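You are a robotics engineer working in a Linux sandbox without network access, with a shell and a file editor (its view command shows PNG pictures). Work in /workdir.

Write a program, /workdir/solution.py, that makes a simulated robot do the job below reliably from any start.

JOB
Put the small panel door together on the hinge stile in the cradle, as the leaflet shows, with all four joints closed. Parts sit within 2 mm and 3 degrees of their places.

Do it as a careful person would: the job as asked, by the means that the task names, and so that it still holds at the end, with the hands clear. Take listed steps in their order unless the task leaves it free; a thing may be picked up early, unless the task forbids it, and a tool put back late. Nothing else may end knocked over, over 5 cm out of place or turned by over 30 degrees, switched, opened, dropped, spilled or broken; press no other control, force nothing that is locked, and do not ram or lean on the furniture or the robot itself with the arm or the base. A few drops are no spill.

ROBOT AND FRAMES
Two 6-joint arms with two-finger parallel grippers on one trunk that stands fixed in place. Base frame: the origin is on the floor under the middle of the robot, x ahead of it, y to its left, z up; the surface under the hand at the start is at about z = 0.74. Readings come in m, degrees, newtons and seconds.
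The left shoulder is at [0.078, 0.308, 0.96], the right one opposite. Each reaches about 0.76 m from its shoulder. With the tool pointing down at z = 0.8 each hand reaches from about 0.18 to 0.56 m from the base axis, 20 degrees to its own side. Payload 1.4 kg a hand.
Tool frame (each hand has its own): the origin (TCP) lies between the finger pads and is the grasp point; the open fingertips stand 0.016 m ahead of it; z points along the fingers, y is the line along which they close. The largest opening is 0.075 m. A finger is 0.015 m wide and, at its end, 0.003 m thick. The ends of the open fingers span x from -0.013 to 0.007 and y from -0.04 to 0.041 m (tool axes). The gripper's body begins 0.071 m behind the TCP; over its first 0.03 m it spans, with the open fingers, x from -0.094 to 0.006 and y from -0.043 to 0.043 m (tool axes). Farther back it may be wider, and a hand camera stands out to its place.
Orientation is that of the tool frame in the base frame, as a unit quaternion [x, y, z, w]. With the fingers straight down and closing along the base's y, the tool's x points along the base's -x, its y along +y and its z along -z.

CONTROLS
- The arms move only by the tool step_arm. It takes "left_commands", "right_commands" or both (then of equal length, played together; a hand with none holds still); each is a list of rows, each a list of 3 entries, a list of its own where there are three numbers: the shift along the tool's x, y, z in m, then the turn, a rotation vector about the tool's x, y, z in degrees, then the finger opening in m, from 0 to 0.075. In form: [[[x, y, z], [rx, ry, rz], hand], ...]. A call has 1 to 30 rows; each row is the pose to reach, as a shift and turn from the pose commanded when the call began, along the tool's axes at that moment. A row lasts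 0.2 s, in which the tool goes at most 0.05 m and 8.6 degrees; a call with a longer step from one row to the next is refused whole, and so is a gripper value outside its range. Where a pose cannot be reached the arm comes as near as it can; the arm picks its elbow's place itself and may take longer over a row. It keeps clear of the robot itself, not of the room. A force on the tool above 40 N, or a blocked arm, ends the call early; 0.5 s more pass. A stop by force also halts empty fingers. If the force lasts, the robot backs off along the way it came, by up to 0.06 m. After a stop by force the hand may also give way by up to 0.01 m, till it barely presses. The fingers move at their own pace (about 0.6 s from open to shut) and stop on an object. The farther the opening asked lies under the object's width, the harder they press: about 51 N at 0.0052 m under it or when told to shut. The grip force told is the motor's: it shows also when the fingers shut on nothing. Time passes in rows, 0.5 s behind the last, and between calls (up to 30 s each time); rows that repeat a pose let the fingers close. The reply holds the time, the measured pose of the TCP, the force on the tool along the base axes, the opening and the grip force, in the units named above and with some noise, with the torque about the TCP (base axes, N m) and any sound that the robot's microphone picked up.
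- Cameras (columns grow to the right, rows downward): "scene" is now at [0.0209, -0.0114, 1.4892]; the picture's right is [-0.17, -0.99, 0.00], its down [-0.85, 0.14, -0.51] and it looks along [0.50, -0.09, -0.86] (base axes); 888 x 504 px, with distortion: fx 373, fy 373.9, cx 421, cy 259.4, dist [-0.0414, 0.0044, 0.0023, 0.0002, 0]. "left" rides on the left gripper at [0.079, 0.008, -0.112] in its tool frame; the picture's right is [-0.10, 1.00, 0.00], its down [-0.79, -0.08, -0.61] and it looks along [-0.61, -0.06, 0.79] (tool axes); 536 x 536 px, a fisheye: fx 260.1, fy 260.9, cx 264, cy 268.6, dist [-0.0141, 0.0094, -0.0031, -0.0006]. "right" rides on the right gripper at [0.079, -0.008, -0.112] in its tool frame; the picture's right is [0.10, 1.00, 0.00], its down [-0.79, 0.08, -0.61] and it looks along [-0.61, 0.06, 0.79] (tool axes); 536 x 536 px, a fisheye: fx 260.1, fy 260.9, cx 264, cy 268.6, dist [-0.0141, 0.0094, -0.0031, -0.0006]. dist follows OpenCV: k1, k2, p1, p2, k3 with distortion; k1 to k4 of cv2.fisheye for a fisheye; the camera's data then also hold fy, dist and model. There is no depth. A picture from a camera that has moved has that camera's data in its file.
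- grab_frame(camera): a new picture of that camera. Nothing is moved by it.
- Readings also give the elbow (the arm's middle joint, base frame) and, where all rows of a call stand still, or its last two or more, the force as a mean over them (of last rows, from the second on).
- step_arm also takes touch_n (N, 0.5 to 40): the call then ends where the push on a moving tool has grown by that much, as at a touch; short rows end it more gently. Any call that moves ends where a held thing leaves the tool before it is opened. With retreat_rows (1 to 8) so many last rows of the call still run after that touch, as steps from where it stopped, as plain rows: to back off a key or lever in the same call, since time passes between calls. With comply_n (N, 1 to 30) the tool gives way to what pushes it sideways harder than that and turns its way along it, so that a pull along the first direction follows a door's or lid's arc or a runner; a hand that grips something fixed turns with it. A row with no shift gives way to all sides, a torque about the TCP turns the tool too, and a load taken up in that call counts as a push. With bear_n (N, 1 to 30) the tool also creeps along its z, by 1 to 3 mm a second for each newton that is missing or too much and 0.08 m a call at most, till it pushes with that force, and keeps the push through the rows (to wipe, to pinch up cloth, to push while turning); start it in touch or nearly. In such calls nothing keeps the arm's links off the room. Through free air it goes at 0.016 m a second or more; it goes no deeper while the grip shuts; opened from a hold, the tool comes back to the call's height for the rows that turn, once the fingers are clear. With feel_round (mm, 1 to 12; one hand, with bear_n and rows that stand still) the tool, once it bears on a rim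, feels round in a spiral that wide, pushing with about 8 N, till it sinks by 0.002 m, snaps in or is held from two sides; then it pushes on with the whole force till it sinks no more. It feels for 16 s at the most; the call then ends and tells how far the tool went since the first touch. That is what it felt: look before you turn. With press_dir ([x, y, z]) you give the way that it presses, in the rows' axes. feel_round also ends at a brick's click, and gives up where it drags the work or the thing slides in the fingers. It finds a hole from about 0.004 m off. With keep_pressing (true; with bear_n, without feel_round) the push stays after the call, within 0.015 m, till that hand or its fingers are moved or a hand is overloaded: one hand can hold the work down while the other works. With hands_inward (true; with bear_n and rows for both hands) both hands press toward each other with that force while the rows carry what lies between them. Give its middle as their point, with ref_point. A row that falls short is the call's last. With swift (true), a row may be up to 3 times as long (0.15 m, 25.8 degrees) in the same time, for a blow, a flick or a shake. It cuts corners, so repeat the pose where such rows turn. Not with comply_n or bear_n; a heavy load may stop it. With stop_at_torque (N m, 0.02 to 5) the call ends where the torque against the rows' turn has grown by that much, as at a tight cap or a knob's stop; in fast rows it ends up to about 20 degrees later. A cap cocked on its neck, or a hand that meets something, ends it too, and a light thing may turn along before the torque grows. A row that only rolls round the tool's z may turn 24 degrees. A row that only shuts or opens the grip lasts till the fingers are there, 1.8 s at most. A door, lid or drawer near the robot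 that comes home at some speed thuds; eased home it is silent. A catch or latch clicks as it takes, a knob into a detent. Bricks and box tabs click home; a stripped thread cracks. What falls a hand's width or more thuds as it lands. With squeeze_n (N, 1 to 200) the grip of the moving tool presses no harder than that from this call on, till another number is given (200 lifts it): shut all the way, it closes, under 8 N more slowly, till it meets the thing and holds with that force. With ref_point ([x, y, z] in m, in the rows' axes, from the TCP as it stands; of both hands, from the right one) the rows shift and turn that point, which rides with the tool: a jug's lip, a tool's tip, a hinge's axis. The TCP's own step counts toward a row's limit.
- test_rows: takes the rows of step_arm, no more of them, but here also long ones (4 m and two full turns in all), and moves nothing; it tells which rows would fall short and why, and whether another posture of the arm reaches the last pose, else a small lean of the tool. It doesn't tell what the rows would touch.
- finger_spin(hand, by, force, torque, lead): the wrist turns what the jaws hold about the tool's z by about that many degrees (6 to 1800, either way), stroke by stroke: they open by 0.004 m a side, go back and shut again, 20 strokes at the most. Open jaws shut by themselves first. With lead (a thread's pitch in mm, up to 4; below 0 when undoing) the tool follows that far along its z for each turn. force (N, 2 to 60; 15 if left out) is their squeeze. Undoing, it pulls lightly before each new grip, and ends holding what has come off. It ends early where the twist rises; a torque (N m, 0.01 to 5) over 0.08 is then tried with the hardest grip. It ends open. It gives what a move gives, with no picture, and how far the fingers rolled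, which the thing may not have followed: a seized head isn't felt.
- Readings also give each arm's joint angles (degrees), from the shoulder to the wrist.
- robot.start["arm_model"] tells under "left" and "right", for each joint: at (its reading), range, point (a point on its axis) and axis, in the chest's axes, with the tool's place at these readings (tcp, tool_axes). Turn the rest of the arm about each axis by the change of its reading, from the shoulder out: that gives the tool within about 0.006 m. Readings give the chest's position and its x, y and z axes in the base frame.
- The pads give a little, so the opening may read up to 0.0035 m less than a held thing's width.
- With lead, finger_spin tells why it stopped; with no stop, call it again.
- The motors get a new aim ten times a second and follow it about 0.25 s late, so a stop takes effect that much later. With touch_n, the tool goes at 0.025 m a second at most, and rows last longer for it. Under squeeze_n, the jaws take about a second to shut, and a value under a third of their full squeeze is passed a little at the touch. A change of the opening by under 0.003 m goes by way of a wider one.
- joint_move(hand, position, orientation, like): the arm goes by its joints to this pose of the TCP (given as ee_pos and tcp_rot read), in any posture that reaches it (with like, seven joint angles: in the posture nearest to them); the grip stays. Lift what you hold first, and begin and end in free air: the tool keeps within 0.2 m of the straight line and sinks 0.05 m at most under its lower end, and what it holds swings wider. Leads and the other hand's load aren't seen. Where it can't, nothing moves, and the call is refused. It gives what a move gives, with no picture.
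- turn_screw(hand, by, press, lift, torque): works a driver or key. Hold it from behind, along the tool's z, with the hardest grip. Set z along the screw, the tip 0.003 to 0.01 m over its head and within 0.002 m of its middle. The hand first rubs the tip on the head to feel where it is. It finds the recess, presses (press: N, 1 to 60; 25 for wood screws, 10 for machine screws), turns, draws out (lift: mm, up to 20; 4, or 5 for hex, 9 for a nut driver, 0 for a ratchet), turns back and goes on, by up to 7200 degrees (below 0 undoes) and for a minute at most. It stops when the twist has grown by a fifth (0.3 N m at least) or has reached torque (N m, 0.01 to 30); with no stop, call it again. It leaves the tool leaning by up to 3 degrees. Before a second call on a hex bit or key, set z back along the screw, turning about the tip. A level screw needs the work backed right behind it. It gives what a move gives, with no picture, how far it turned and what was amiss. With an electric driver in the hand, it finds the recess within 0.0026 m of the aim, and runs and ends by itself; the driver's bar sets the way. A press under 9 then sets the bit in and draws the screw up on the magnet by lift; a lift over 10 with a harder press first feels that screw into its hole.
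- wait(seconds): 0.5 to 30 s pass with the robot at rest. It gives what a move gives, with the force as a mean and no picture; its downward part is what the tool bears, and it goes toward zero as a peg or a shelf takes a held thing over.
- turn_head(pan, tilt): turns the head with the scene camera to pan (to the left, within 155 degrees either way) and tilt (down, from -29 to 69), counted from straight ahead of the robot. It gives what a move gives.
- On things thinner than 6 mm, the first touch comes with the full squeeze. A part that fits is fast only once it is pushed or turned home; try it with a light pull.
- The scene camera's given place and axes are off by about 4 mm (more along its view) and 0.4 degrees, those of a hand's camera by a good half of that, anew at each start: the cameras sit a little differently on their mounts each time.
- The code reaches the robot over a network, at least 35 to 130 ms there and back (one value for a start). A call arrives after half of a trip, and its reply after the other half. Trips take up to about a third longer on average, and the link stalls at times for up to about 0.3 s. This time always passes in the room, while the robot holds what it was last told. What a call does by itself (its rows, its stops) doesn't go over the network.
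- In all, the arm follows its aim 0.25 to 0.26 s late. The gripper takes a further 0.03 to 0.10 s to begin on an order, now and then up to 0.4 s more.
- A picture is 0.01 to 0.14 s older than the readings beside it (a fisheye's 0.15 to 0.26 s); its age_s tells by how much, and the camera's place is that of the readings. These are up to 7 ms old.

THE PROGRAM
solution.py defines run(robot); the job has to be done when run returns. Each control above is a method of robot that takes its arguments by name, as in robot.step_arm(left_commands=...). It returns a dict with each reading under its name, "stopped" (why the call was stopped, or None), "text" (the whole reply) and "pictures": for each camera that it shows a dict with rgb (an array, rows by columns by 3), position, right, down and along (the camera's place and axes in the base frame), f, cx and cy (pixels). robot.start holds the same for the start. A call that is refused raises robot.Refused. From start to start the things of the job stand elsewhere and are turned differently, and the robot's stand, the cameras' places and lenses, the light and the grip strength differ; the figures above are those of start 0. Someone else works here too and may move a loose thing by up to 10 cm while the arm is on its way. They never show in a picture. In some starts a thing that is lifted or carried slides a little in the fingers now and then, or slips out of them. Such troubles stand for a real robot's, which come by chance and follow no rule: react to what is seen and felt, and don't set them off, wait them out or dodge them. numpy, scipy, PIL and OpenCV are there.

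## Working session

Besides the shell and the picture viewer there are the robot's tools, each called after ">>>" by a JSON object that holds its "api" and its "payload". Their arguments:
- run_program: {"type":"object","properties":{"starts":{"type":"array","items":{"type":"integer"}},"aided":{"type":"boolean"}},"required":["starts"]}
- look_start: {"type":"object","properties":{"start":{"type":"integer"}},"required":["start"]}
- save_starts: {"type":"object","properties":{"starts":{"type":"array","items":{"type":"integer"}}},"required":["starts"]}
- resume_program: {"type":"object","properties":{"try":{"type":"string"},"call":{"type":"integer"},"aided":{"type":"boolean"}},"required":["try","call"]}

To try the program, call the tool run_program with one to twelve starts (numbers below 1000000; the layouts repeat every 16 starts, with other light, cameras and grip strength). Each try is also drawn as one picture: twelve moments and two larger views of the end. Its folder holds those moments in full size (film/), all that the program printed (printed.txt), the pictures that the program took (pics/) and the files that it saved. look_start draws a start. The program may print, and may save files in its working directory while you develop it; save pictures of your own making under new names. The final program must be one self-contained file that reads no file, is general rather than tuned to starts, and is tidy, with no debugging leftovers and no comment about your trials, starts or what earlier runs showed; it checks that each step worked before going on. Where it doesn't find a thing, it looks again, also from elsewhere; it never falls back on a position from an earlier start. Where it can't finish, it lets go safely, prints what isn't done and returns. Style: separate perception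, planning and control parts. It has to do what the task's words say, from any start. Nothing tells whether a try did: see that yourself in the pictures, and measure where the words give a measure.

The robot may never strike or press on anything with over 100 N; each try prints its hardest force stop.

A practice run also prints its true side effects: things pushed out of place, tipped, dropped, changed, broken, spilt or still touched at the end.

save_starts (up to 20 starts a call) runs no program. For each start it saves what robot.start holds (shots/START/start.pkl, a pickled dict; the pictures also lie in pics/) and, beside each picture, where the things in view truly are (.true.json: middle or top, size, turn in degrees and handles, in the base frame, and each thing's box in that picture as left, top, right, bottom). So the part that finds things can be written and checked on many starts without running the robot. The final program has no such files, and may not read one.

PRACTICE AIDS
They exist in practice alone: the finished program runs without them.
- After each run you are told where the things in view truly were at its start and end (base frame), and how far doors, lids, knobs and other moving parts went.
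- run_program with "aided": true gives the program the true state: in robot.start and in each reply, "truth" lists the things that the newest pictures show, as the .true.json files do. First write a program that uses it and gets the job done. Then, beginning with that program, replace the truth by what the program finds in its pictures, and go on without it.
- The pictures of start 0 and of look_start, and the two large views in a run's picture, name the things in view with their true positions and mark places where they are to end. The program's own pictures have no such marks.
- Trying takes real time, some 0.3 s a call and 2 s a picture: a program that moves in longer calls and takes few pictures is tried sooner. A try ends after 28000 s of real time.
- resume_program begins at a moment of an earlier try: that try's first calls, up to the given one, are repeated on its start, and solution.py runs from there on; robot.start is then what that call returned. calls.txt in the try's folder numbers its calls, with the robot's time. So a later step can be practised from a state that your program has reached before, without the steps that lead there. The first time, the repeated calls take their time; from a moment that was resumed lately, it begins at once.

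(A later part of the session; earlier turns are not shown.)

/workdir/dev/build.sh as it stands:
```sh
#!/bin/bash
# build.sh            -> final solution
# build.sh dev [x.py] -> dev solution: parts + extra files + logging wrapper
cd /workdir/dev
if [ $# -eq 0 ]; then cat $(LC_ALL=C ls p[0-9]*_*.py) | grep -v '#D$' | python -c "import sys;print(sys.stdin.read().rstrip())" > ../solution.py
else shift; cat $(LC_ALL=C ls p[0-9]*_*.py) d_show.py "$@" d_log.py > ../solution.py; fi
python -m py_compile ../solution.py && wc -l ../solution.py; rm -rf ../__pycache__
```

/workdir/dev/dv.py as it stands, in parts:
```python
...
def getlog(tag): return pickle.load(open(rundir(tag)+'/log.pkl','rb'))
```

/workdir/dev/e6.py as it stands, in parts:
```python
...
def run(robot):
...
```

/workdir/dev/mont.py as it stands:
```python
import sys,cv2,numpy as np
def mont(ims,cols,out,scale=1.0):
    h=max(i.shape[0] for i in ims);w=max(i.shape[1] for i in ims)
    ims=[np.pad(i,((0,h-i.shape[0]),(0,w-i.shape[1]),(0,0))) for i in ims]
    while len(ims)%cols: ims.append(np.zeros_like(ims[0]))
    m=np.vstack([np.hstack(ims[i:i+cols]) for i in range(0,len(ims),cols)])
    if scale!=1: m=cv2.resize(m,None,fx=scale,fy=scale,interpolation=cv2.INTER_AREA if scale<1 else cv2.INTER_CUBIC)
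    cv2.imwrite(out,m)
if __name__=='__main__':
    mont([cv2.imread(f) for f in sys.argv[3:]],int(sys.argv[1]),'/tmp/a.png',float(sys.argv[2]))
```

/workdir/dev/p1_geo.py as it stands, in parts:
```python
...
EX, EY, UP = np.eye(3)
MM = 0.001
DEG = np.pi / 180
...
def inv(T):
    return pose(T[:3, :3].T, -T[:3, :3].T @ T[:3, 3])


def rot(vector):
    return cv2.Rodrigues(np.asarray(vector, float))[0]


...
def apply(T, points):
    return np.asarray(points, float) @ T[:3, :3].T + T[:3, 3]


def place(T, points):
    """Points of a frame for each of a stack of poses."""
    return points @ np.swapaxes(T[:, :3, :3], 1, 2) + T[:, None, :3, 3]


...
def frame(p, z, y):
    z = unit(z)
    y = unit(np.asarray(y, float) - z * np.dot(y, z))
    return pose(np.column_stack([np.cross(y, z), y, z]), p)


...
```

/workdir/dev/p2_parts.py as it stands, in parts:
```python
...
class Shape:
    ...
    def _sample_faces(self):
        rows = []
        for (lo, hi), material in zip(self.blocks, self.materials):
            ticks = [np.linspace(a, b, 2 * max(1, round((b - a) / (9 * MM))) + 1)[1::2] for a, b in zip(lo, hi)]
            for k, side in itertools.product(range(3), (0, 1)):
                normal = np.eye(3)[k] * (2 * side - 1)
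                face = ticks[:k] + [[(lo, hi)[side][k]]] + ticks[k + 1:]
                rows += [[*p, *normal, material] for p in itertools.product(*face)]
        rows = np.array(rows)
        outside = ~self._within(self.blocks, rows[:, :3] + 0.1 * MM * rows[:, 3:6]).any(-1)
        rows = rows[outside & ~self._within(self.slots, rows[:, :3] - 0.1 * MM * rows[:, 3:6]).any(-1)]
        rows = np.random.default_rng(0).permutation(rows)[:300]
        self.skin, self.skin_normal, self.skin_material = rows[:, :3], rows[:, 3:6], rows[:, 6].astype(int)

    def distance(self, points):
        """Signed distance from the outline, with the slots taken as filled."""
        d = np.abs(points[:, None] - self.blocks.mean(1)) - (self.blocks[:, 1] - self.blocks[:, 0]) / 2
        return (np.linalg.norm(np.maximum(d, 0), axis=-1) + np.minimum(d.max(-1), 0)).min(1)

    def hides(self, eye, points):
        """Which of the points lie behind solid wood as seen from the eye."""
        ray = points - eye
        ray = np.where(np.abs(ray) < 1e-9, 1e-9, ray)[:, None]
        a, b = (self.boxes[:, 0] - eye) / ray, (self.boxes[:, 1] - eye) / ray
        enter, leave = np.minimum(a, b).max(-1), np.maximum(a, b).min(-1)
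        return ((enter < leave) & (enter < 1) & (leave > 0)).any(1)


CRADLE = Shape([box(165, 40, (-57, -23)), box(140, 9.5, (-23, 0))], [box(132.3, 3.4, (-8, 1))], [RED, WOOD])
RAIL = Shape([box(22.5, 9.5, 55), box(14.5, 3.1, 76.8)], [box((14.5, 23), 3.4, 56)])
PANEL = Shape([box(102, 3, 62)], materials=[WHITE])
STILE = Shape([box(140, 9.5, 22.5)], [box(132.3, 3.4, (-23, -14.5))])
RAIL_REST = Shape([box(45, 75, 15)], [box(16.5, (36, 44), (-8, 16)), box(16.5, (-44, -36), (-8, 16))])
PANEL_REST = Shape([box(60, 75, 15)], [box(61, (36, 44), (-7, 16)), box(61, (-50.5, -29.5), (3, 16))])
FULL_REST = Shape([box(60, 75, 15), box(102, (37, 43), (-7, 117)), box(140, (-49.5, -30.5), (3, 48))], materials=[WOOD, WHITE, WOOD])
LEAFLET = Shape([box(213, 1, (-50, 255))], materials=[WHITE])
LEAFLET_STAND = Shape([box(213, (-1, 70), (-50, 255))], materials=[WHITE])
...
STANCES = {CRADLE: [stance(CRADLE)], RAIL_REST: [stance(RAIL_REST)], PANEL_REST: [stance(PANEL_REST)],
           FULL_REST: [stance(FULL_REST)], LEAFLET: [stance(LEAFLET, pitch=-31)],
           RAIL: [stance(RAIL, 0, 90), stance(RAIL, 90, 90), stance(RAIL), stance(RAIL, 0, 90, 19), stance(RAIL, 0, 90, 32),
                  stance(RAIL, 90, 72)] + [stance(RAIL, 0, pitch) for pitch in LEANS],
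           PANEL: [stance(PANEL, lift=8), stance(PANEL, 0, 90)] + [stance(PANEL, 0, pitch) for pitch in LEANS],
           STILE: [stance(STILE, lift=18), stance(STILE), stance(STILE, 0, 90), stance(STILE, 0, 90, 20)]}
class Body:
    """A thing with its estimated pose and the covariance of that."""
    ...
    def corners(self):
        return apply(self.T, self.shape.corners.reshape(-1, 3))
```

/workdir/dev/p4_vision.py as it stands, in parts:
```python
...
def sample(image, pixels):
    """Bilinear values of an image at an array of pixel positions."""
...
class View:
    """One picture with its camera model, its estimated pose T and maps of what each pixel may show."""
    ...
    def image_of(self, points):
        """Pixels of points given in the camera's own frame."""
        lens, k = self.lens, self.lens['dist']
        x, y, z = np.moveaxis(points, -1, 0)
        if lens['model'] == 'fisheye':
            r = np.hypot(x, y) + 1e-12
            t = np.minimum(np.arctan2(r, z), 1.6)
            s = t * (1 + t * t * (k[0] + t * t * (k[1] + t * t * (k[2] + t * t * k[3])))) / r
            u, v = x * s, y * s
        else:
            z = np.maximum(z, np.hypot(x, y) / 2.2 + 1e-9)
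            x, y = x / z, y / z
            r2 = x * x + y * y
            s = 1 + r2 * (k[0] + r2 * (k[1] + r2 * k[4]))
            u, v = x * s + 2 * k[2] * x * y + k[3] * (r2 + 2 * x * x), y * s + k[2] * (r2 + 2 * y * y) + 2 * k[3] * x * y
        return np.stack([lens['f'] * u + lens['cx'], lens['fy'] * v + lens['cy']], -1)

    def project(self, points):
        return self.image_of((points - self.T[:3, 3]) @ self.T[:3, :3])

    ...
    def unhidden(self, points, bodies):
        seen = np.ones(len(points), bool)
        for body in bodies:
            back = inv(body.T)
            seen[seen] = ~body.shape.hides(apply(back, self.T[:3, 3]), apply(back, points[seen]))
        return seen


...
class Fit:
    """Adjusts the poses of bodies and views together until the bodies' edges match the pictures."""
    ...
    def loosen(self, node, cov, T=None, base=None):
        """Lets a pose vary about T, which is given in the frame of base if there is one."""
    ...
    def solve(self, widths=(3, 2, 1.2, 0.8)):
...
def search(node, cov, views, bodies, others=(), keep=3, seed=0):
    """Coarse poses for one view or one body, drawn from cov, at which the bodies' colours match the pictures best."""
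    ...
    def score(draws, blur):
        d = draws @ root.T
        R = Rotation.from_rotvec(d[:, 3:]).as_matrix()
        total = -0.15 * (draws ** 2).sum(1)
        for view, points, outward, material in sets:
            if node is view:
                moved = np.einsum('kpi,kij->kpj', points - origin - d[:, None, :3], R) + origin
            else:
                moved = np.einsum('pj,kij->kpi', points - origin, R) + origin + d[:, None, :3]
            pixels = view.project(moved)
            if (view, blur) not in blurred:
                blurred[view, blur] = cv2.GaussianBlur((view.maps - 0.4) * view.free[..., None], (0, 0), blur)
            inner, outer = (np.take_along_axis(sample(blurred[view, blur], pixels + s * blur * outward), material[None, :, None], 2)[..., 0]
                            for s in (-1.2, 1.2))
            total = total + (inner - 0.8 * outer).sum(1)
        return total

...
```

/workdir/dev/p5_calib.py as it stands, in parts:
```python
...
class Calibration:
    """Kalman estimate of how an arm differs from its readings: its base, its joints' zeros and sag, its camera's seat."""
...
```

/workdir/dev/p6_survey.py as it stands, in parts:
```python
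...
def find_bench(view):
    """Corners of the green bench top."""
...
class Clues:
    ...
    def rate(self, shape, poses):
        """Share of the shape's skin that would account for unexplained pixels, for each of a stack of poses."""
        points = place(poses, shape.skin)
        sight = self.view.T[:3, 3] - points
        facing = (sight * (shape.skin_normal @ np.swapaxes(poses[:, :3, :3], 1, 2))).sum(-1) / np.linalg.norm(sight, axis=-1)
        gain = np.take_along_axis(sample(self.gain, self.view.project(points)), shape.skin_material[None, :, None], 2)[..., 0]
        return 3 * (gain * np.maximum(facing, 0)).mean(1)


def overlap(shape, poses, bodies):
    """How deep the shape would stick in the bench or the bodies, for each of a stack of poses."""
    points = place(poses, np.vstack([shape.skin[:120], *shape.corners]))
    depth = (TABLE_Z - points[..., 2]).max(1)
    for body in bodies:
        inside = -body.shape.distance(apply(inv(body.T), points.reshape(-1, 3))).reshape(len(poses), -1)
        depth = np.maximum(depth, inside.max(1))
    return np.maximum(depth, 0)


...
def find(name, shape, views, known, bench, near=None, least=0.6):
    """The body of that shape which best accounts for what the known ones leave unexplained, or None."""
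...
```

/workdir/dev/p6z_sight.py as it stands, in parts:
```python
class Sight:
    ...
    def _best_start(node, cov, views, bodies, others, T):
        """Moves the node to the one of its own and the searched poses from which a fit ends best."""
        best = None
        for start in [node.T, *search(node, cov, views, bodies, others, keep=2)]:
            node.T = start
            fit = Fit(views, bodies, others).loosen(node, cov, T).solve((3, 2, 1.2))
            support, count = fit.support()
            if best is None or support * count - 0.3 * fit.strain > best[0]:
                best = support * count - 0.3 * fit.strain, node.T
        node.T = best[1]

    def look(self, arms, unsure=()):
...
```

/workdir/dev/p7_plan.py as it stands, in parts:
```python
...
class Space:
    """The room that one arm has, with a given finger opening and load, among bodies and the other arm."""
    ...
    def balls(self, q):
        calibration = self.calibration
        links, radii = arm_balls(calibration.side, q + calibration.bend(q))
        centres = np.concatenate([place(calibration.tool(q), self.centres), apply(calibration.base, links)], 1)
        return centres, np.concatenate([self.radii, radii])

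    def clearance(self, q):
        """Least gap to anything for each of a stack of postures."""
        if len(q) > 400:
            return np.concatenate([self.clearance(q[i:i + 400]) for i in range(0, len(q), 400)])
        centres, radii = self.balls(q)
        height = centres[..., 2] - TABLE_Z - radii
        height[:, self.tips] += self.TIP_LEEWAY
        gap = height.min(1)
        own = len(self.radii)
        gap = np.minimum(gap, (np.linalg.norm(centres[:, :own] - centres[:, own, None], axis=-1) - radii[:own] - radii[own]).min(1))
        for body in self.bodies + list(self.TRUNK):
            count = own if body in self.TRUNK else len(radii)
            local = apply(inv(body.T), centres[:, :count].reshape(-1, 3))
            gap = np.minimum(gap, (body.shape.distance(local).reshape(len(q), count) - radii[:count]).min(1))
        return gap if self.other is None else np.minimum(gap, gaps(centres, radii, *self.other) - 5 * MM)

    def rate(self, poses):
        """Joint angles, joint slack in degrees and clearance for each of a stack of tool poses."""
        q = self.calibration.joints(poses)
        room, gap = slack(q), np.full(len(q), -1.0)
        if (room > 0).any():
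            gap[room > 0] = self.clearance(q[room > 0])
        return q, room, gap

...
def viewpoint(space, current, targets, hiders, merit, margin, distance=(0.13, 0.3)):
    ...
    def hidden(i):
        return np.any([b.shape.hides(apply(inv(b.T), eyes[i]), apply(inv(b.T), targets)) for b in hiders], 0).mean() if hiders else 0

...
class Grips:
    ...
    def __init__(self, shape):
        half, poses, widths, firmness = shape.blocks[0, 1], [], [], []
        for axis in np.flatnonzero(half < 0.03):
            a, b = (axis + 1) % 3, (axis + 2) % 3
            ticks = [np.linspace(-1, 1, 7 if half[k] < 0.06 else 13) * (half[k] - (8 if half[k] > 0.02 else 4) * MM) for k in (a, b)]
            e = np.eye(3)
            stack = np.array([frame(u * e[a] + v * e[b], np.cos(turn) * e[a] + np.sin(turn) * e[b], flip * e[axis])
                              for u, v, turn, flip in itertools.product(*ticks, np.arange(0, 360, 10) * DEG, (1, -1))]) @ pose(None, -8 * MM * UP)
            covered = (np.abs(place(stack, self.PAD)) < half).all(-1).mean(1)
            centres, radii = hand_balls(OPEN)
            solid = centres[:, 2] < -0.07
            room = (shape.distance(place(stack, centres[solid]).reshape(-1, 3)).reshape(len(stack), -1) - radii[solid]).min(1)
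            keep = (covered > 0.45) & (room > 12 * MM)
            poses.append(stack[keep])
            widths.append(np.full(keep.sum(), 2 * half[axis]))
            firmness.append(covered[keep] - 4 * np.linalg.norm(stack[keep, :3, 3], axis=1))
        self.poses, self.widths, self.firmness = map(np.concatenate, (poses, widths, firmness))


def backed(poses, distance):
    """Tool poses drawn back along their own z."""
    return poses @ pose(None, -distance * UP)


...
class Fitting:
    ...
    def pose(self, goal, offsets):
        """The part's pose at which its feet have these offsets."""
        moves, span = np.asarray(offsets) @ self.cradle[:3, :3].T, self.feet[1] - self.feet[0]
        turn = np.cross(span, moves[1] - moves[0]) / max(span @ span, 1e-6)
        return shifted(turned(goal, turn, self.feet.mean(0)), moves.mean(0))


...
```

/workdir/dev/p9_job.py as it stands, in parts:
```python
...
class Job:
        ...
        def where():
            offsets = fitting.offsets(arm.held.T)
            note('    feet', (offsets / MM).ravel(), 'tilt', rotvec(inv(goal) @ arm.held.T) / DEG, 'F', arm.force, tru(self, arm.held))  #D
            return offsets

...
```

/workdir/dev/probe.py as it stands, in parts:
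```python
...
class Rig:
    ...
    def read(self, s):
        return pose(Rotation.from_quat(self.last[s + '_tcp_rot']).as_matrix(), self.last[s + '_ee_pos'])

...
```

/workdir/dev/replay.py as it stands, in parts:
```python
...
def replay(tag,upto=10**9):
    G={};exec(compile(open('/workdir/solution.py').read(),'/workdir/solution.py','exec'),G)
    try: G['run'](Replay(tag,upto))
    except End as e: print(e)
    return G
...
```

View /tmp/a.png

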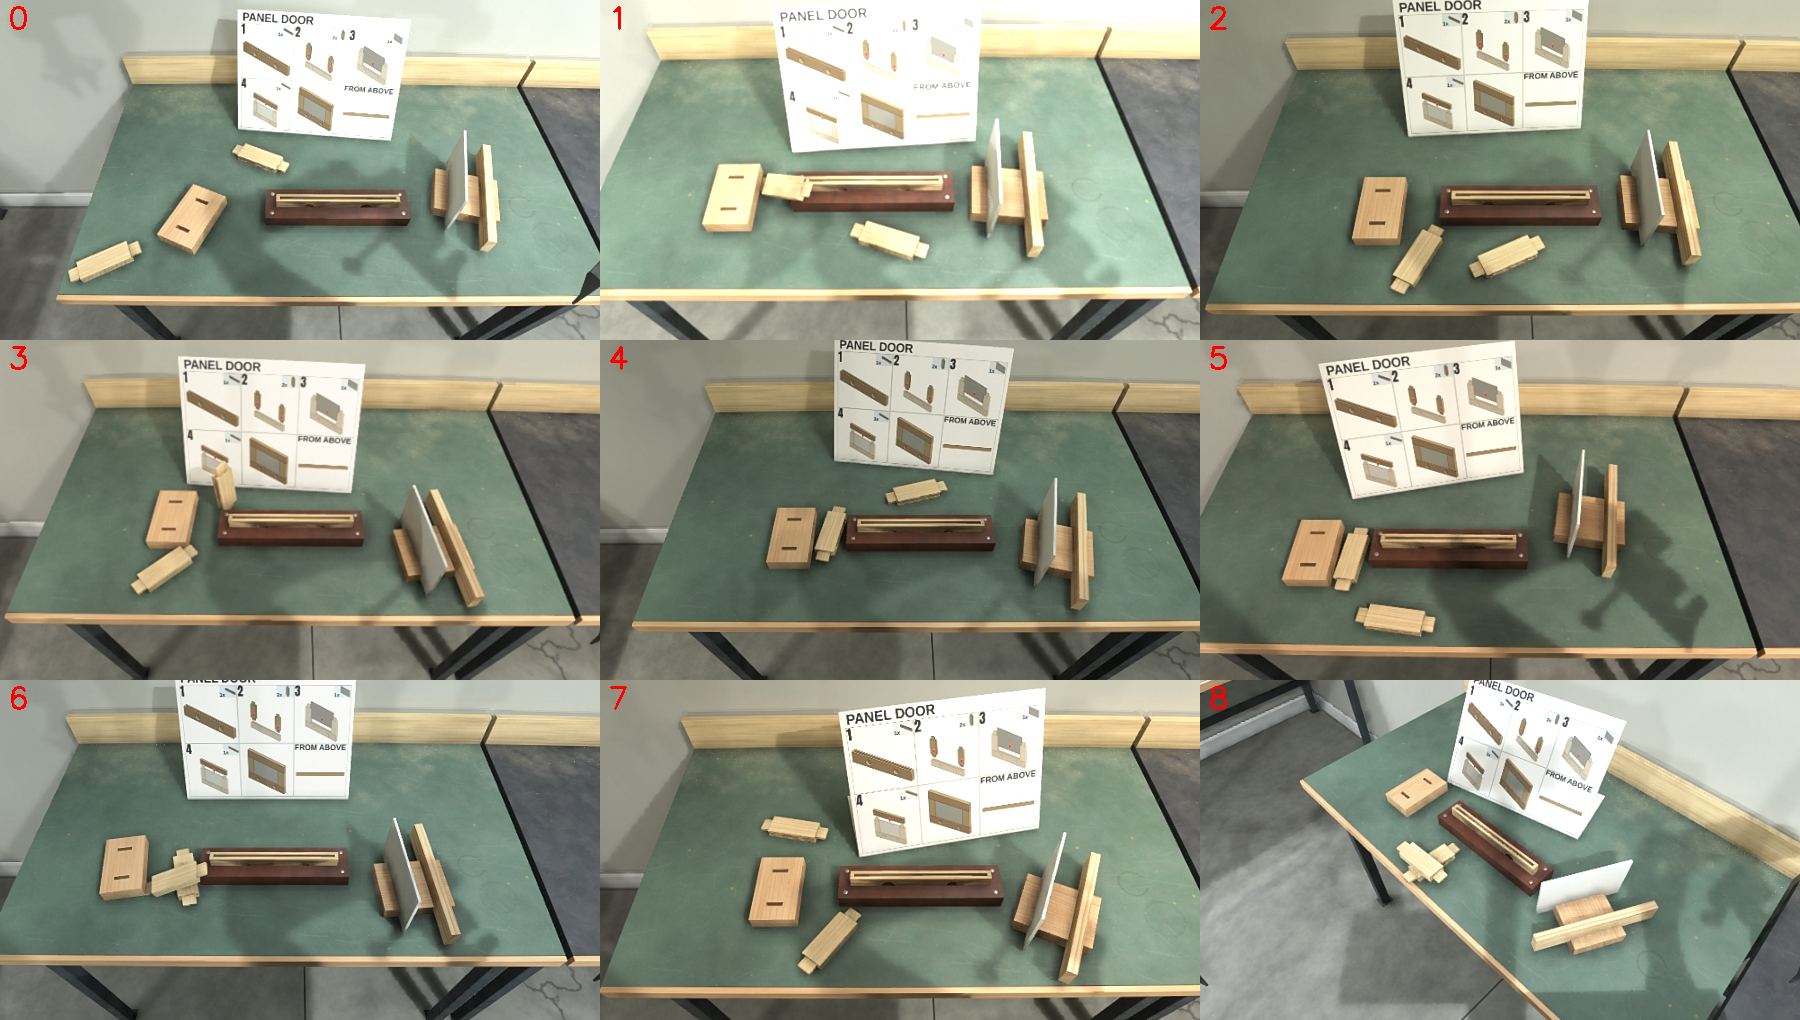

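View /tmp/b.png

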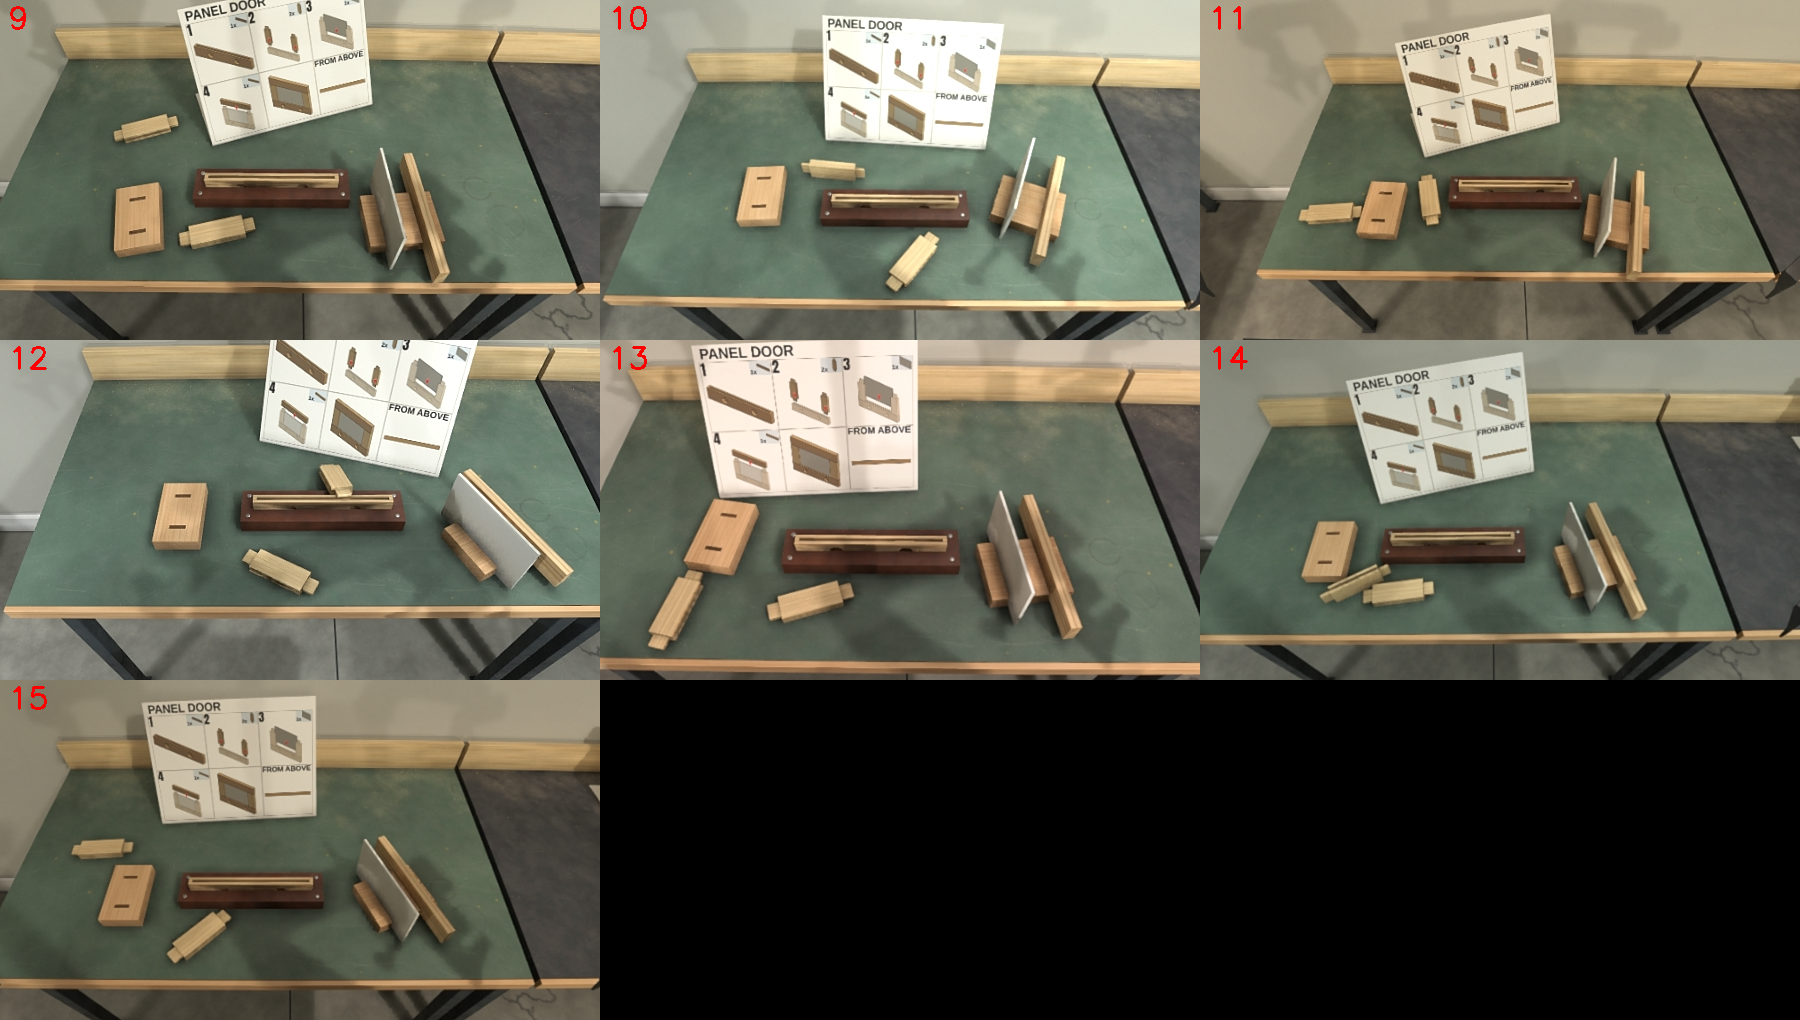

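```bash
cd /workdir/dev; python - <<'E'
import re
def sub(f,a,b):
    s=open(f).read();assert s.count(a)==1,(f,a,s.count(a));open(f,'w').write(s.replace(a,b))
sub('p2_parts.py','''    def distance(self, points):
        """Signed distance from the outline, with the slots taken as filled."""
        d = np.abs(points[:, None] - self.blocks.mean(1)) - (self.blocks[:, 1] - self.blocks[:, 0]) / 2
        return (np.linalg.norm(np.maximum(d, 0), axis=-1) + np.minimum(d.max(-1), 0)).min(1)

    def hides(self, eye, points):
        """Which of the points lie behind solid wood as seen from the eye."""
        ray = points - eye
        ray = np.where(np.abs(ray) < 1e-9, 1e-9, ray)[:, None]
        a, b = (self.boxes[:, 0] - eye) / ray, (self.boxes[:, 1] - eye) / ray
        enter, leave = np.minimum(a, b).max(-1), np.maximum(a, b).min(-1)
        return ((enter < leave) & (enter < 1) & (leave > 0)).any(1)
''','')
sub('p2_parts.py','''        self.skin, self.skin_normal, self.skin_material = rows[:, :3], rows[:, 3:6], rows[:, 6].astype(int)

''','''        self.skin, self.skin_normal, self.skin_material = rows[:, :3], rows[:, 3:6], rows[:, 6].astype(int)
''')
sub('p2_parts.py','''        return apply(self.T, self.shape.corners.reshape(-1, 3))
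''','''        return apply(self.T, self.shape.corners.reshape(-1, 3))

    def _local(self, points):
        back = inv(self.T).astype(np.float32)
        return back[:3, :3] @ np.reshape(points, (-1, 3)).astype(np.float32, copy=False).T + back[:3, 3:]

    def distance(self, points):
        """Signed distance of each point from the outline, with the slots taken as filled."""
        local, nearest = self._local(points), np.inf
        for lo, hi in self.shape.blocks[..., None].astype(np.float32):
            d = np.maximum(lo - local, local - hi)
            nearest = np.minimum(nearest, np.sqrt((np.maximum(d, 0) ** 2).sum(0)) + np.minimum(d.max(0), 0))
        return nearest.reshape(points.shape[:-1])

    def hides(self, eye, points):
        """Which of the points lie behind solid wood as seen from the eye."""
        eye = self._local(eye)
        ray = self._local(points) - eye
        ray = np.where(np.abs(ray) < 1e-9, 1e-9, ray)
        a, b = (self.shape.boxes[..., None].swapaxes(0, 1).astype(np.float32) - eye) / ray
        enter, leave = np.minimum(a, b).max(1), np.maximum(a, b).min(1)
        return ((enter < leave) & (enter < 1) & (leave > 0)).any(0)
''')
sub('p4_vision.py','''            back = inv(body.T)
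            seen[seen] = ~body.shape.hides(apply(back, self.T[:3, 3]), apply(back, points[seen]))
''','''            seen[seen] = ~body.hides(self.T[:3, 3], points[seen])
''')
sub('p6_survey.py','''        inside = -body.shape.distance(apply(inv(body.T), points.reshape(-1, 3))).reshape(len(poses), -1)
        depth = np.maximum(depth, inside.max(1))
''','''        depth = np.maximum(depth, -body.distance(points).min(1))
''')
sub('p7_plan.py','''            local = apply(inv(body.T), centres[:, :count].reshape(-1, 3))
            gap = np.minimum(gap, (body.shape.distance(local).reshape(len(q), count) - radii[:count]).min(1))
''','''            gap = np.minimum(gap, (body.distance(centres[:, :count]) - radii[:count]).min(1))
''')
sub('p7_plan.py','''        return centres, np.concatenate([self.radii, radii])
''','''        return centres.astype(np.float32), np.concatenate([self.radii, radii]).astype(np.float32)
''')
sub('p7_plan.py','''        if len(q) > 400:
            return np.concatenate([self.clearance(q[i:i + 400]) for i in range(0, len(q), 400)])
''','''        if len(q) > 300:
            return np.concatenate([self.clearance(q[i:i + 300]) for i in range(0, len(q), 300)])
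''')
sub('p7_plan.py','''b.shape.hides(apply(inv(b.T), eyes[i]), apply(inv(b.T), targets))''','''b.hides(eyes[i], targets)''')
sub('p7_plan.py','''shape.distance(place(stack, centres[solid]).reshape(-1, 3)).reshape(len(stack), -1)''','''Body('part', shape, np.eye(4)).distance(place(stack, centres[solid]))''')
sub('p7_plan.py','''            stack = np.array([frame(u * e[a] + v * e[b], np.cos(turn) * e[a] + np.sin(turn) * e[b], flip * e[axis])
                              for u, v, turn, flip in itertools.product(*ticks, np.arange(0, 360, 10) * DEG, (1, -1))]) @ pose(None, -8 * MM * UP)
''','''            spots = np.array([pose(None, u * e[a] + v * e[b]) for u, v in itertools.product(*ticks)])
            turns = np.array([frame(0, np.cos(turn) * e[a] + np.sin(turn) * e[b], flip * e[axis])
                              for turn, flip in itertools.product(np.arange(0, 360, 10) * DEG, (1, -1))])
            stack = backed((spots[:, None] @ turns).reshape(-1, 4, 4), 8 * MM)
''')
sub('p1_geo.py','''    return points @ np.swapaxes(T[:, :3, :3], 1, 2) + T[:, None, :3, 3]
''','''    return (T[:, :3].reshape(-1, 4) @ np.vstack([points.T, np.ones(len(points))])).reshape(-1, 3, len(points)).swapaxes(1, 2)
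''')
sub('p4_vision.py','''            if node is view:
                moved = np.einsum('kpi,kij->kpj', points - origin - d[:, None, :3], R) + origin
            else:
                moved = np.einsum('pj,kij->kpi', points - origin, R) + origin + d[:, None, :3]
            pixels = view.project(moved)
''','''            pixels = view.image_of(place(inv(view.T) @ moves, points))
''')
sub('p4_vision.py','''        R = Rotation.from_rotvec(d[:, 3:]).as_matrix()
''','''        moves = np.tile(np.eye(4), (len(d), 1, 1))
        moves[:, :3, :3] = Rotation.from_rotvec(d[:, 3:]).as_matrix()
        moves[:, :3, 3] = origin + d[:, :3] - moves[:, :3, :3] @ origin
        if node in views:
            moves = np.linalg.inv(moves)
''')
sub('p4_vision.py','''        lens, k = self.lens, self.lens['dist']
        x, y, z = np.moveaxis(points, -1, 0)
''','''        lens, k = self.lens, [float(k) for k in self.lens['dist']]
        x, y, z = np.moveaxis(points, -1, 0)
''')
sub('p4_vision.py','''            r = np.hypot(x, y) + 1e-12
''','''            r = np.sqrt(x * x + y * y) + 1e-12
''')
sub('p4_vision.py','''np.hypot(x, y) / 2.2''','''np.sqrt(x * x + y * y) / 2.2''')
sub('p4_vision.py','''view.image_of(place(inv(view.T) @ moves, points))''','''view.image_of(place(inv(view.T) @ moves, points).astype(np.float32))''')
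sub('p6_survey.py','''        points = place(poses, shape.skin)
        sight = self.view.T[:3, 3] - points
        facing = (sight * (shape.skin_normal @ np.swapaxes(poses[:, :3, :3], 1, 2))).sum(-1) / np.linalg.norm(sight, axis=-1)
        gain = np.take_along_axis(sample(self.gain, self.view.project(points)), shape.skin_material[None, :, None], 2)[..., 0]
''','''        seen = inv(self.view.T) @ poses
        points, eyes = place(seen, shape.skin).astype(np.float32), np.linalg.inv(seen)[:, :3, 3]
        facing = (eyes @ shape.skin_normal.T - (shape.skin * shape.skin_normal).sum(1)) / np.sqrt((points ** 2).sum(-1))
        gain = sample(self.gain, self.view.image_of(points))[:, np.arange(len(shape.skin)), shape.skin_material]
''')
sub('p4_vision.py','''            inner, outer = (np.take_along_axis(sample(blurred[view, blur], pixels + s * blur * outward), material[None, :, None], 2)[..., 0]
                            for s in (-1.2, 1.2))
''','''            inner, outer = (sample(blurred[view, blur], pixels + np.float32(s * blur * outward))[:, np.arange(len(points)), material] for s in (-1.2, 1.2))
''')
sub('p6z_sight.py','''        best = None
        for start in [node.T, *search(node, cov, views, bodies, others, keep=2)]:
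            node.T = start
            fit = Fit(views, bodies, others).loosen(node, cov, T).solve((3, 2, 1.2))
            support, count = fit.support()
            if best is None or support * count - 0.3 * fit.strain > best[0]:
                best = support * count - 0.3 * fit.strain, node.T
        node.T = best[1]
''','''        def fitted(start):
            node.T = start
            fit = Fit(views, bodies, others).loosen(node, cov, T).solve((3, 1.5))
            support, count = fit.support()
            return support * count - 0.3 * fit.strain, node.T, support

        expected = node.T
        trials = [fitted(expected)]
        if trials[0][2] < 0.5 or np.trace(cov[:3, :3]) > (9 * MM) ** 2:
            node.T = expected
            trials += [fitted(start) for start in search(node, cov, views, bodies, others, keep=2)]
        node.T = max(trials, key=lambda trial: trial[0])[1]
''')
E
./build.sh dev e6.py; cat > t.py <<'E'
import cProfile,pstats,replay
cProfile.run("replay.replay('012_start34')",'/tmp/prof')
pstats.Stats('/tmp/prof').sort_stats('cumtime').print_stats(38)
E
python t.py 2>&1 | cut -c1-130 | tail -55; grep look /tmp/rp/notes.txt | cut -c1-150 | head -12
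```

```text
1720 ../solution.py
    arm.settle([q], tries=1)
    ~~~~~~~~~~^^^^^^^^^^^^^^
  File "/workdir/solution.py", line 1415, in settle
    raise Trouble(f'the {self.side} arm is held back')
Trouble: the right arm is held back

calls 11 cpu 15
Mon Dec 21 18:27:50 2026    /tmp/prof

         1521610 function calls (1507264 primitive calls) in 13.470 seconds

   Ordered by: cumulative time
   List reduced from 2229 to 38 due to restriction <38>

   ncalls  tottime  percall  cumtime  percall filename:lineno(function)
    297/1    0.009    0.000   13.471   13.471 {built-in method builtins.exec}
        1    0.000    0.000   13.471   13.471 <string>:1(<module>)
        1    0.001    0.001   13.471   13.471 /workdir/dev/replay.py:18(replay)
        1    0.000    0.000   10.859   10.859 /workdir/solution.py:1713(run)
        1    0.000    0.000   10.853   10.853 /workdir/solution.py:1682(run)
        1    0.000    0.000    8.487    8.487 /workdir/solution.py:1483(survey)
        6    0.000    0.000    8.143    1.357 /workdir/solution.py:956(discover)
        6    0.005    0.001    8.143    1.357 /workdir/solution.py:880(find)
        6    0.034    0.006    4.173    0.696 /workdir/solution.py:839(rough_poses)
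       50    0.018    0.000    4.124    0.082 /workdir/solution.py:641(solve)
      136    0.556    0.004    2.609    0.019 /workdir/solution.py:813(rate)
       42    0.004    0.000    2.593    0.062 /workdir/solution.py:854(rate)
        1    0.001    0.001    2.436    2.436 /workdir/solution.py:1(<module>)
        1    0.000    0.000    2.362    2.362 /workdir/solution.py:1501(calibrate)
        2    0.000    0.000    2.362    1.181 /workdir/solution.py:1476(peek)
     6308    1.518    0.000    2.028    0.000 /workdir/solution.py:461(image_of)
      772    0.158    0.000    2.010    0.003 /workdir/solution.py:612(_step)
        1    0.000    0.000    1.709    1.709 /workdir/solution.py:982(look)
       12    0.924    0.077    1.445    0.120 /workdir/solution.py:857(distinct)
    35266    1.315    0.000    1.315    0.000 {method 'reduce' of 'numpy.ufunc' objects}
     6124    0.137    0.000    1.311    0.000 /workdir/solution.py:478(project)
       11    0.003    0.000    1.273    0.116 /workdir/solution.py:126(__init__)
    378/4    0.006    0.000    1.157    0.289 <frozen importlib._bootstrap>:1349(_find_and_load)
    377/4    0.004    0.000    1.157    0.289 <frozen importlib._bootstrap>:1304(_find_and_load_unlocked)
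    360/4    0.003    0.000    1.155    0.289 <frozen importlib._bootstrap>:911(_load_unlocked)
    281/4    0.002    0.000    1.155    0.289 <frozen importlib._bootstrap_external>:1017(exec_module)
    888/7    0.004    0.000    1.154    0.165 <frozen importlib._bootstrap>:480(_call_with_frames_removed)
      261    0.242    0.001    1.153    0.004 /workdir/solution.py:515(__init__)
      250    0.404    0.002    1.042    0.004 /workdir/solution.py:548(measure)
       11    0.536    0.049    1.041    0.095 /workdir/solution.py:181(_sample_edges)
     1229    0.073    0.000    1.020    0.001 /workdir/solution.py:416(sample)
    26/23    0.000    0.000    0.996    0.043 <frozen importlib._bootstrap>:1383(_gcd_import)
   210/29    0.002    0.000    0.961    0.033 <frozen importlib._bootstrap>:1398(_handle_fromlist)
        1    0.000    0.000    0.919    0.919 /workdir/solution.py:966(_best_start)
      972    0.081    0.000    0.918    0.001 /workdir/solution.py:581(gradient)
12984/11076    0.013    0.000    0.891    0.000 {built-in method builtins.hasattr}


[9] look ['r'] ['[-6.  -0.7  2.7 -1.5  1.5  1.1]'] ce:0.65/336 pt:0.44/56 pl:0.56/83 se:0.85/33 rt:0.81/84 r1:0.66/76 r2:0.75/84
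```

```bash
cd /workdir/dev; cat > mklay.py <<'E'
from dv import *
out={}
for s in range(16,32):
    L=getlog(f'start{s}');v=View(L[-1][2]['pictures']['scene']);bench=find_bench(v);B=[]
    def d(n,sh):
        b=find(n,sh,[v],B,bench,least=0.2);B.append(b);return b
    t=time.time()
    c=d('cradle',CRADLE);c.T=frame([*c.T[:2,3],STANCES[CRADLE][0][2,3]],UP,c.T[:3,1]*np.sign(c.T[0,1]))
    d('leaflet',LEAFLET).shape=LEAFLET_STAND
    r=d('panel rest',FULL_REST);r.shape=PANEL_REST
    B+=[Body('panel',PANEL,r.T@pose(None,[0,.04,.055])),Body('stile',STILE,r.T@pose(None,[0,-.04,.0255]))]
    d('rail rest',RAIL_REST);d('rail 1',RAIL);d('rail 2',RAIL)
    T=L[-1][2]['truth'];T=T if isinstance(T,list) else T['things'];msg=''
    for b in B[-2:]:
        t_=min([t for t in T if t['name']=='door rail'],key=lambda t:np.linalg.norm(t['centre']-b.T[:3,3]));y=t_['yaw']*DEG
        e=(b.T[:3,3]-t_['centre'])*1e3
        msg+=f" | err {e.round()} z-axis {b.T[2,2]:.2f} x-axis {b.T[2,0]:.2f} tilt {t_['tilt']}"
        if np.cos(y)*b.T[0,0]+np.sin(y)*b.T[1,0]<0: b.T=b.T@pose(rot(UP*np.pi))
    print(s-16,[round(b.dbg[3],2) for b in B if hasattr(b,'dbg')],msg,round(time.time()-t))
    out[s-16]=(bench,[(b.name,[k for k,v in globals().items() if v is b.shape][0],b.T) for b in B])
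pickle.dump(out,open('layouts.pkl','wb'))
E
python mklay.py
cat > t.py <<'E'
from dv import *
cal=Calibration('left');sp=Space(cal,[],0.07)
for a in range(0,181,15):
    best=(0,)
    for t in range(0,75,5):
      for flip in (1,-1):
        h=np.array([np.cos(a*DEG),np.sin(a*DEG),0]);z=h*np.sin(t*DEG)-UP*np.cos(t*DEG)
        rs=np.arange(.4,.78,.005);T=np.array([frame(np.array([.06+r,.3,.7495+.0*t])-0.008*z+0*UP,z,flip*np.cross(UP,h)) for r in rs])
        q,room,gap=sp.rate(T);ok=(room>1.5)&(gap>0.002)
        if ok.any() and rs[ok].max()>best[0]: best=(rs[ok].max().round(3),t,flip)
    print(a,best)
E
python t.py
```

```text
0 [np.float64(1.55), np.float64(1.26), np.float64(1.22), np.float64(2.0), np.float64(1.88), np.float64(1.74)]  | err [3. 4. 0.] z-axis 0.00 x-axis 0.00 tilt 90 | err [2. 4. 0.] z-axis 0.00 x-axis 0.00 tilt 90 8
1 [np.float64(1.42), np.float64(1.34), np.float64(1.14), np.float64(1.88), np.float64(1.77), np.float64(1.07)]  | err [-4. -4.  1.] z-axis -0.00 x-axis 0.00 tilt 90 | err [ 20.   2. -32.] z-axis 0.00 x-axis 0.00 tilt 64 8
2 [np.float64(1.41), np.float64(1.44), np.float64(1.29), np.float64(1.92), np.float64(1.83), np.float64(1.78)]  | err [6. 1. 0.] z-axis -0.00 x-axis 0.00 tilt 90 | err [7. 1. 0.] z-axis -0.00 x-axis 0.00 tilt 90 8
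3 [np.float64(1.48), np.float64(1.46), np.float64(1.3), np.float64(1.81), np.float64(1.79), np.float64(1.11)]  | err [ 5. 13.  1.] z-axis 0.00 x-axis 0.00 tilt 90 | err [ 4. 11. -0.] z-axis 1.00 x-axis -0.00 tilt 0 8
4 [np.float64(1.39), np.float64(1.17), np.float64(1.21), np.float64(1.82), np.float64(1.59), np.float64(1.52)]  | err [-11.  -5.   0.] z-axis 0.00 x-axis 0.00 tilt 90 | err [-9. -6.  0.] z-axis -0.01 x-axis 0.00 tilt 90 8
5 [np.float64(1.47), np.float64(1.53), np.float64(1.31), np.float64(1.87), np.float64(1.85), np.float64(1.67)]  | err [3. 1. 0.] z-axis 0.00 x-axis 0.00 tilt 90 | err [4. 1. 0.] z-axis -0.00 x-axis 0.00 tilt 90 8
6 [np.float64(1.53), np.float64(1.39), np.float64(1.31), np.float64(1.87), np.float64(1.48), np.float64(1.06)]  | err [9. 3. 0.] z-axis -0.00 x-axis 0.00 tilt 90 | err [ 8.  2. -0.] z-axis 0.32 x-axis 0.04 tilt 70 8
7 [np.float64(1.42), np.float64(1.6), np.float64(1.27), np.float64(1.92), np.float64(1.82), np.float64(1.84)]  | err [4. 4. 0.] z-axis 0.00 x-axis 0.00 tilt 90 | err [6. 6. 0.] z-axis 0.00 x-axis 0.00 tilt 90 8
8 [np.float64(1.51), np.float64(1.47), np.float64(1.47), np.float64(1.85), np.float64(1.6), np.float64(1.09)]  | err [ 12.   6. -18.] z-axis -0.00 x-axis 0.00 tilt 90 | err [-3.  3.  0.] z-axis -0.00 x-axis 0.00 tilt 90 8
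9 [np.float64(1.53), np.float64(1.49), np.float64(1.29), np.float64(1.92), np.float64(1.83), np.float64(1.84)]  | err [4. 4. 0.] z-axis 0.00 x-axis 0.00 tilt 90 | err [7. 6. 1.] z-axis 0.00 x-axis 0.00 tilt 90 8
10 [np.float64(1.51), np.float64(1.37), np.float64(1.25), np.float64(1.9), np.float64(1.68), np.float64(1.46)]  | err [2. 4. 0.] z-axis -0.00 x-axis 0.00 tilt 90 | err [-0.  3.  6.] z-axis -0.06 x-axis -0.26 tilt 90 8
11 [np.float64(1.31), np.float64(1.33), np.float64(1.23), np.float64(1.9), np.float64(1.74), np.float64(1.64)]  | err [-0.  1.  0.] z-axis 0.00 x-axis 0.00 tilt 90 | err [-1.  2.  0.] z-axis -0.00 x-axis 0.00 tilt 90 8
12 [np.float64(1.51), np.float64(1.49), np.float64(1.38), np.float64(1.9), np.float64(1.8), np.float64(1.1)]  | err [-5. -2.  0.] z-axis 0.00 x-axis 0.00 tilt 90 | err [-13.  -1.  10.] z-axis 0.41 x-axis -0.08 tilt 67 9
13 [np.float64(1.56), np.float64(1.45), np.float64(1.3), np.float64(1.87), np.float64(1.79), np.float64(1.78)]  | err [-1. -1.  0.] z-axis 0.00 x-axis 0.00 tilt 90 | err [-0. -1.  0.] z-axis -0.00 x-axis 0.00 tilt 90 9
14 [np.float64(1.4), np.float64(1.42), np.float64(1.32), np.float64(1.84), np.float64(1.74), np.float64(1.51)]  | err [ 5. -4.  0.] z-axis 0.00 x-axis 0.00 tilt 90 | err [ 4. -5.  0.] z-axis -0.00 x-axis 1.00 tilt 90 8
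15 [np.float64(1.34), np.float64(1.19), np.float64(1.38), np.float64(1.92), np.float64(1.82), np.float64(1.72)]  | err [-6.  1.  0.] z-axis -0.00 x-axis 0.00 tilt 90 | err [-8.  0.  0.] z-axis 0.00 x-axis 0.00 tilt 90 9
0 (np.float64(0.69), 50, 1)
15 (np.float64(0.685), 50, 1)
30 (np.float64(0.67), 50, 1)
45 (np.float64(0.64), 50, 1)
60 (np.float64(0.605), 50, 1)
75 (np.float64(0.555), 50, 1)
90 (np.float64(0.53), 10, 1)
105 (np.float64(0.54), 0, 1)
120 (np.float64(0.55), 0, 1)
135 (np.float64(0.495), 0, -1)
150 (np.float64(0.49), 0, -1)
165 (np.float64(0.485), 0, -1)
180 (np.float64(0.485), 0, -1)
```

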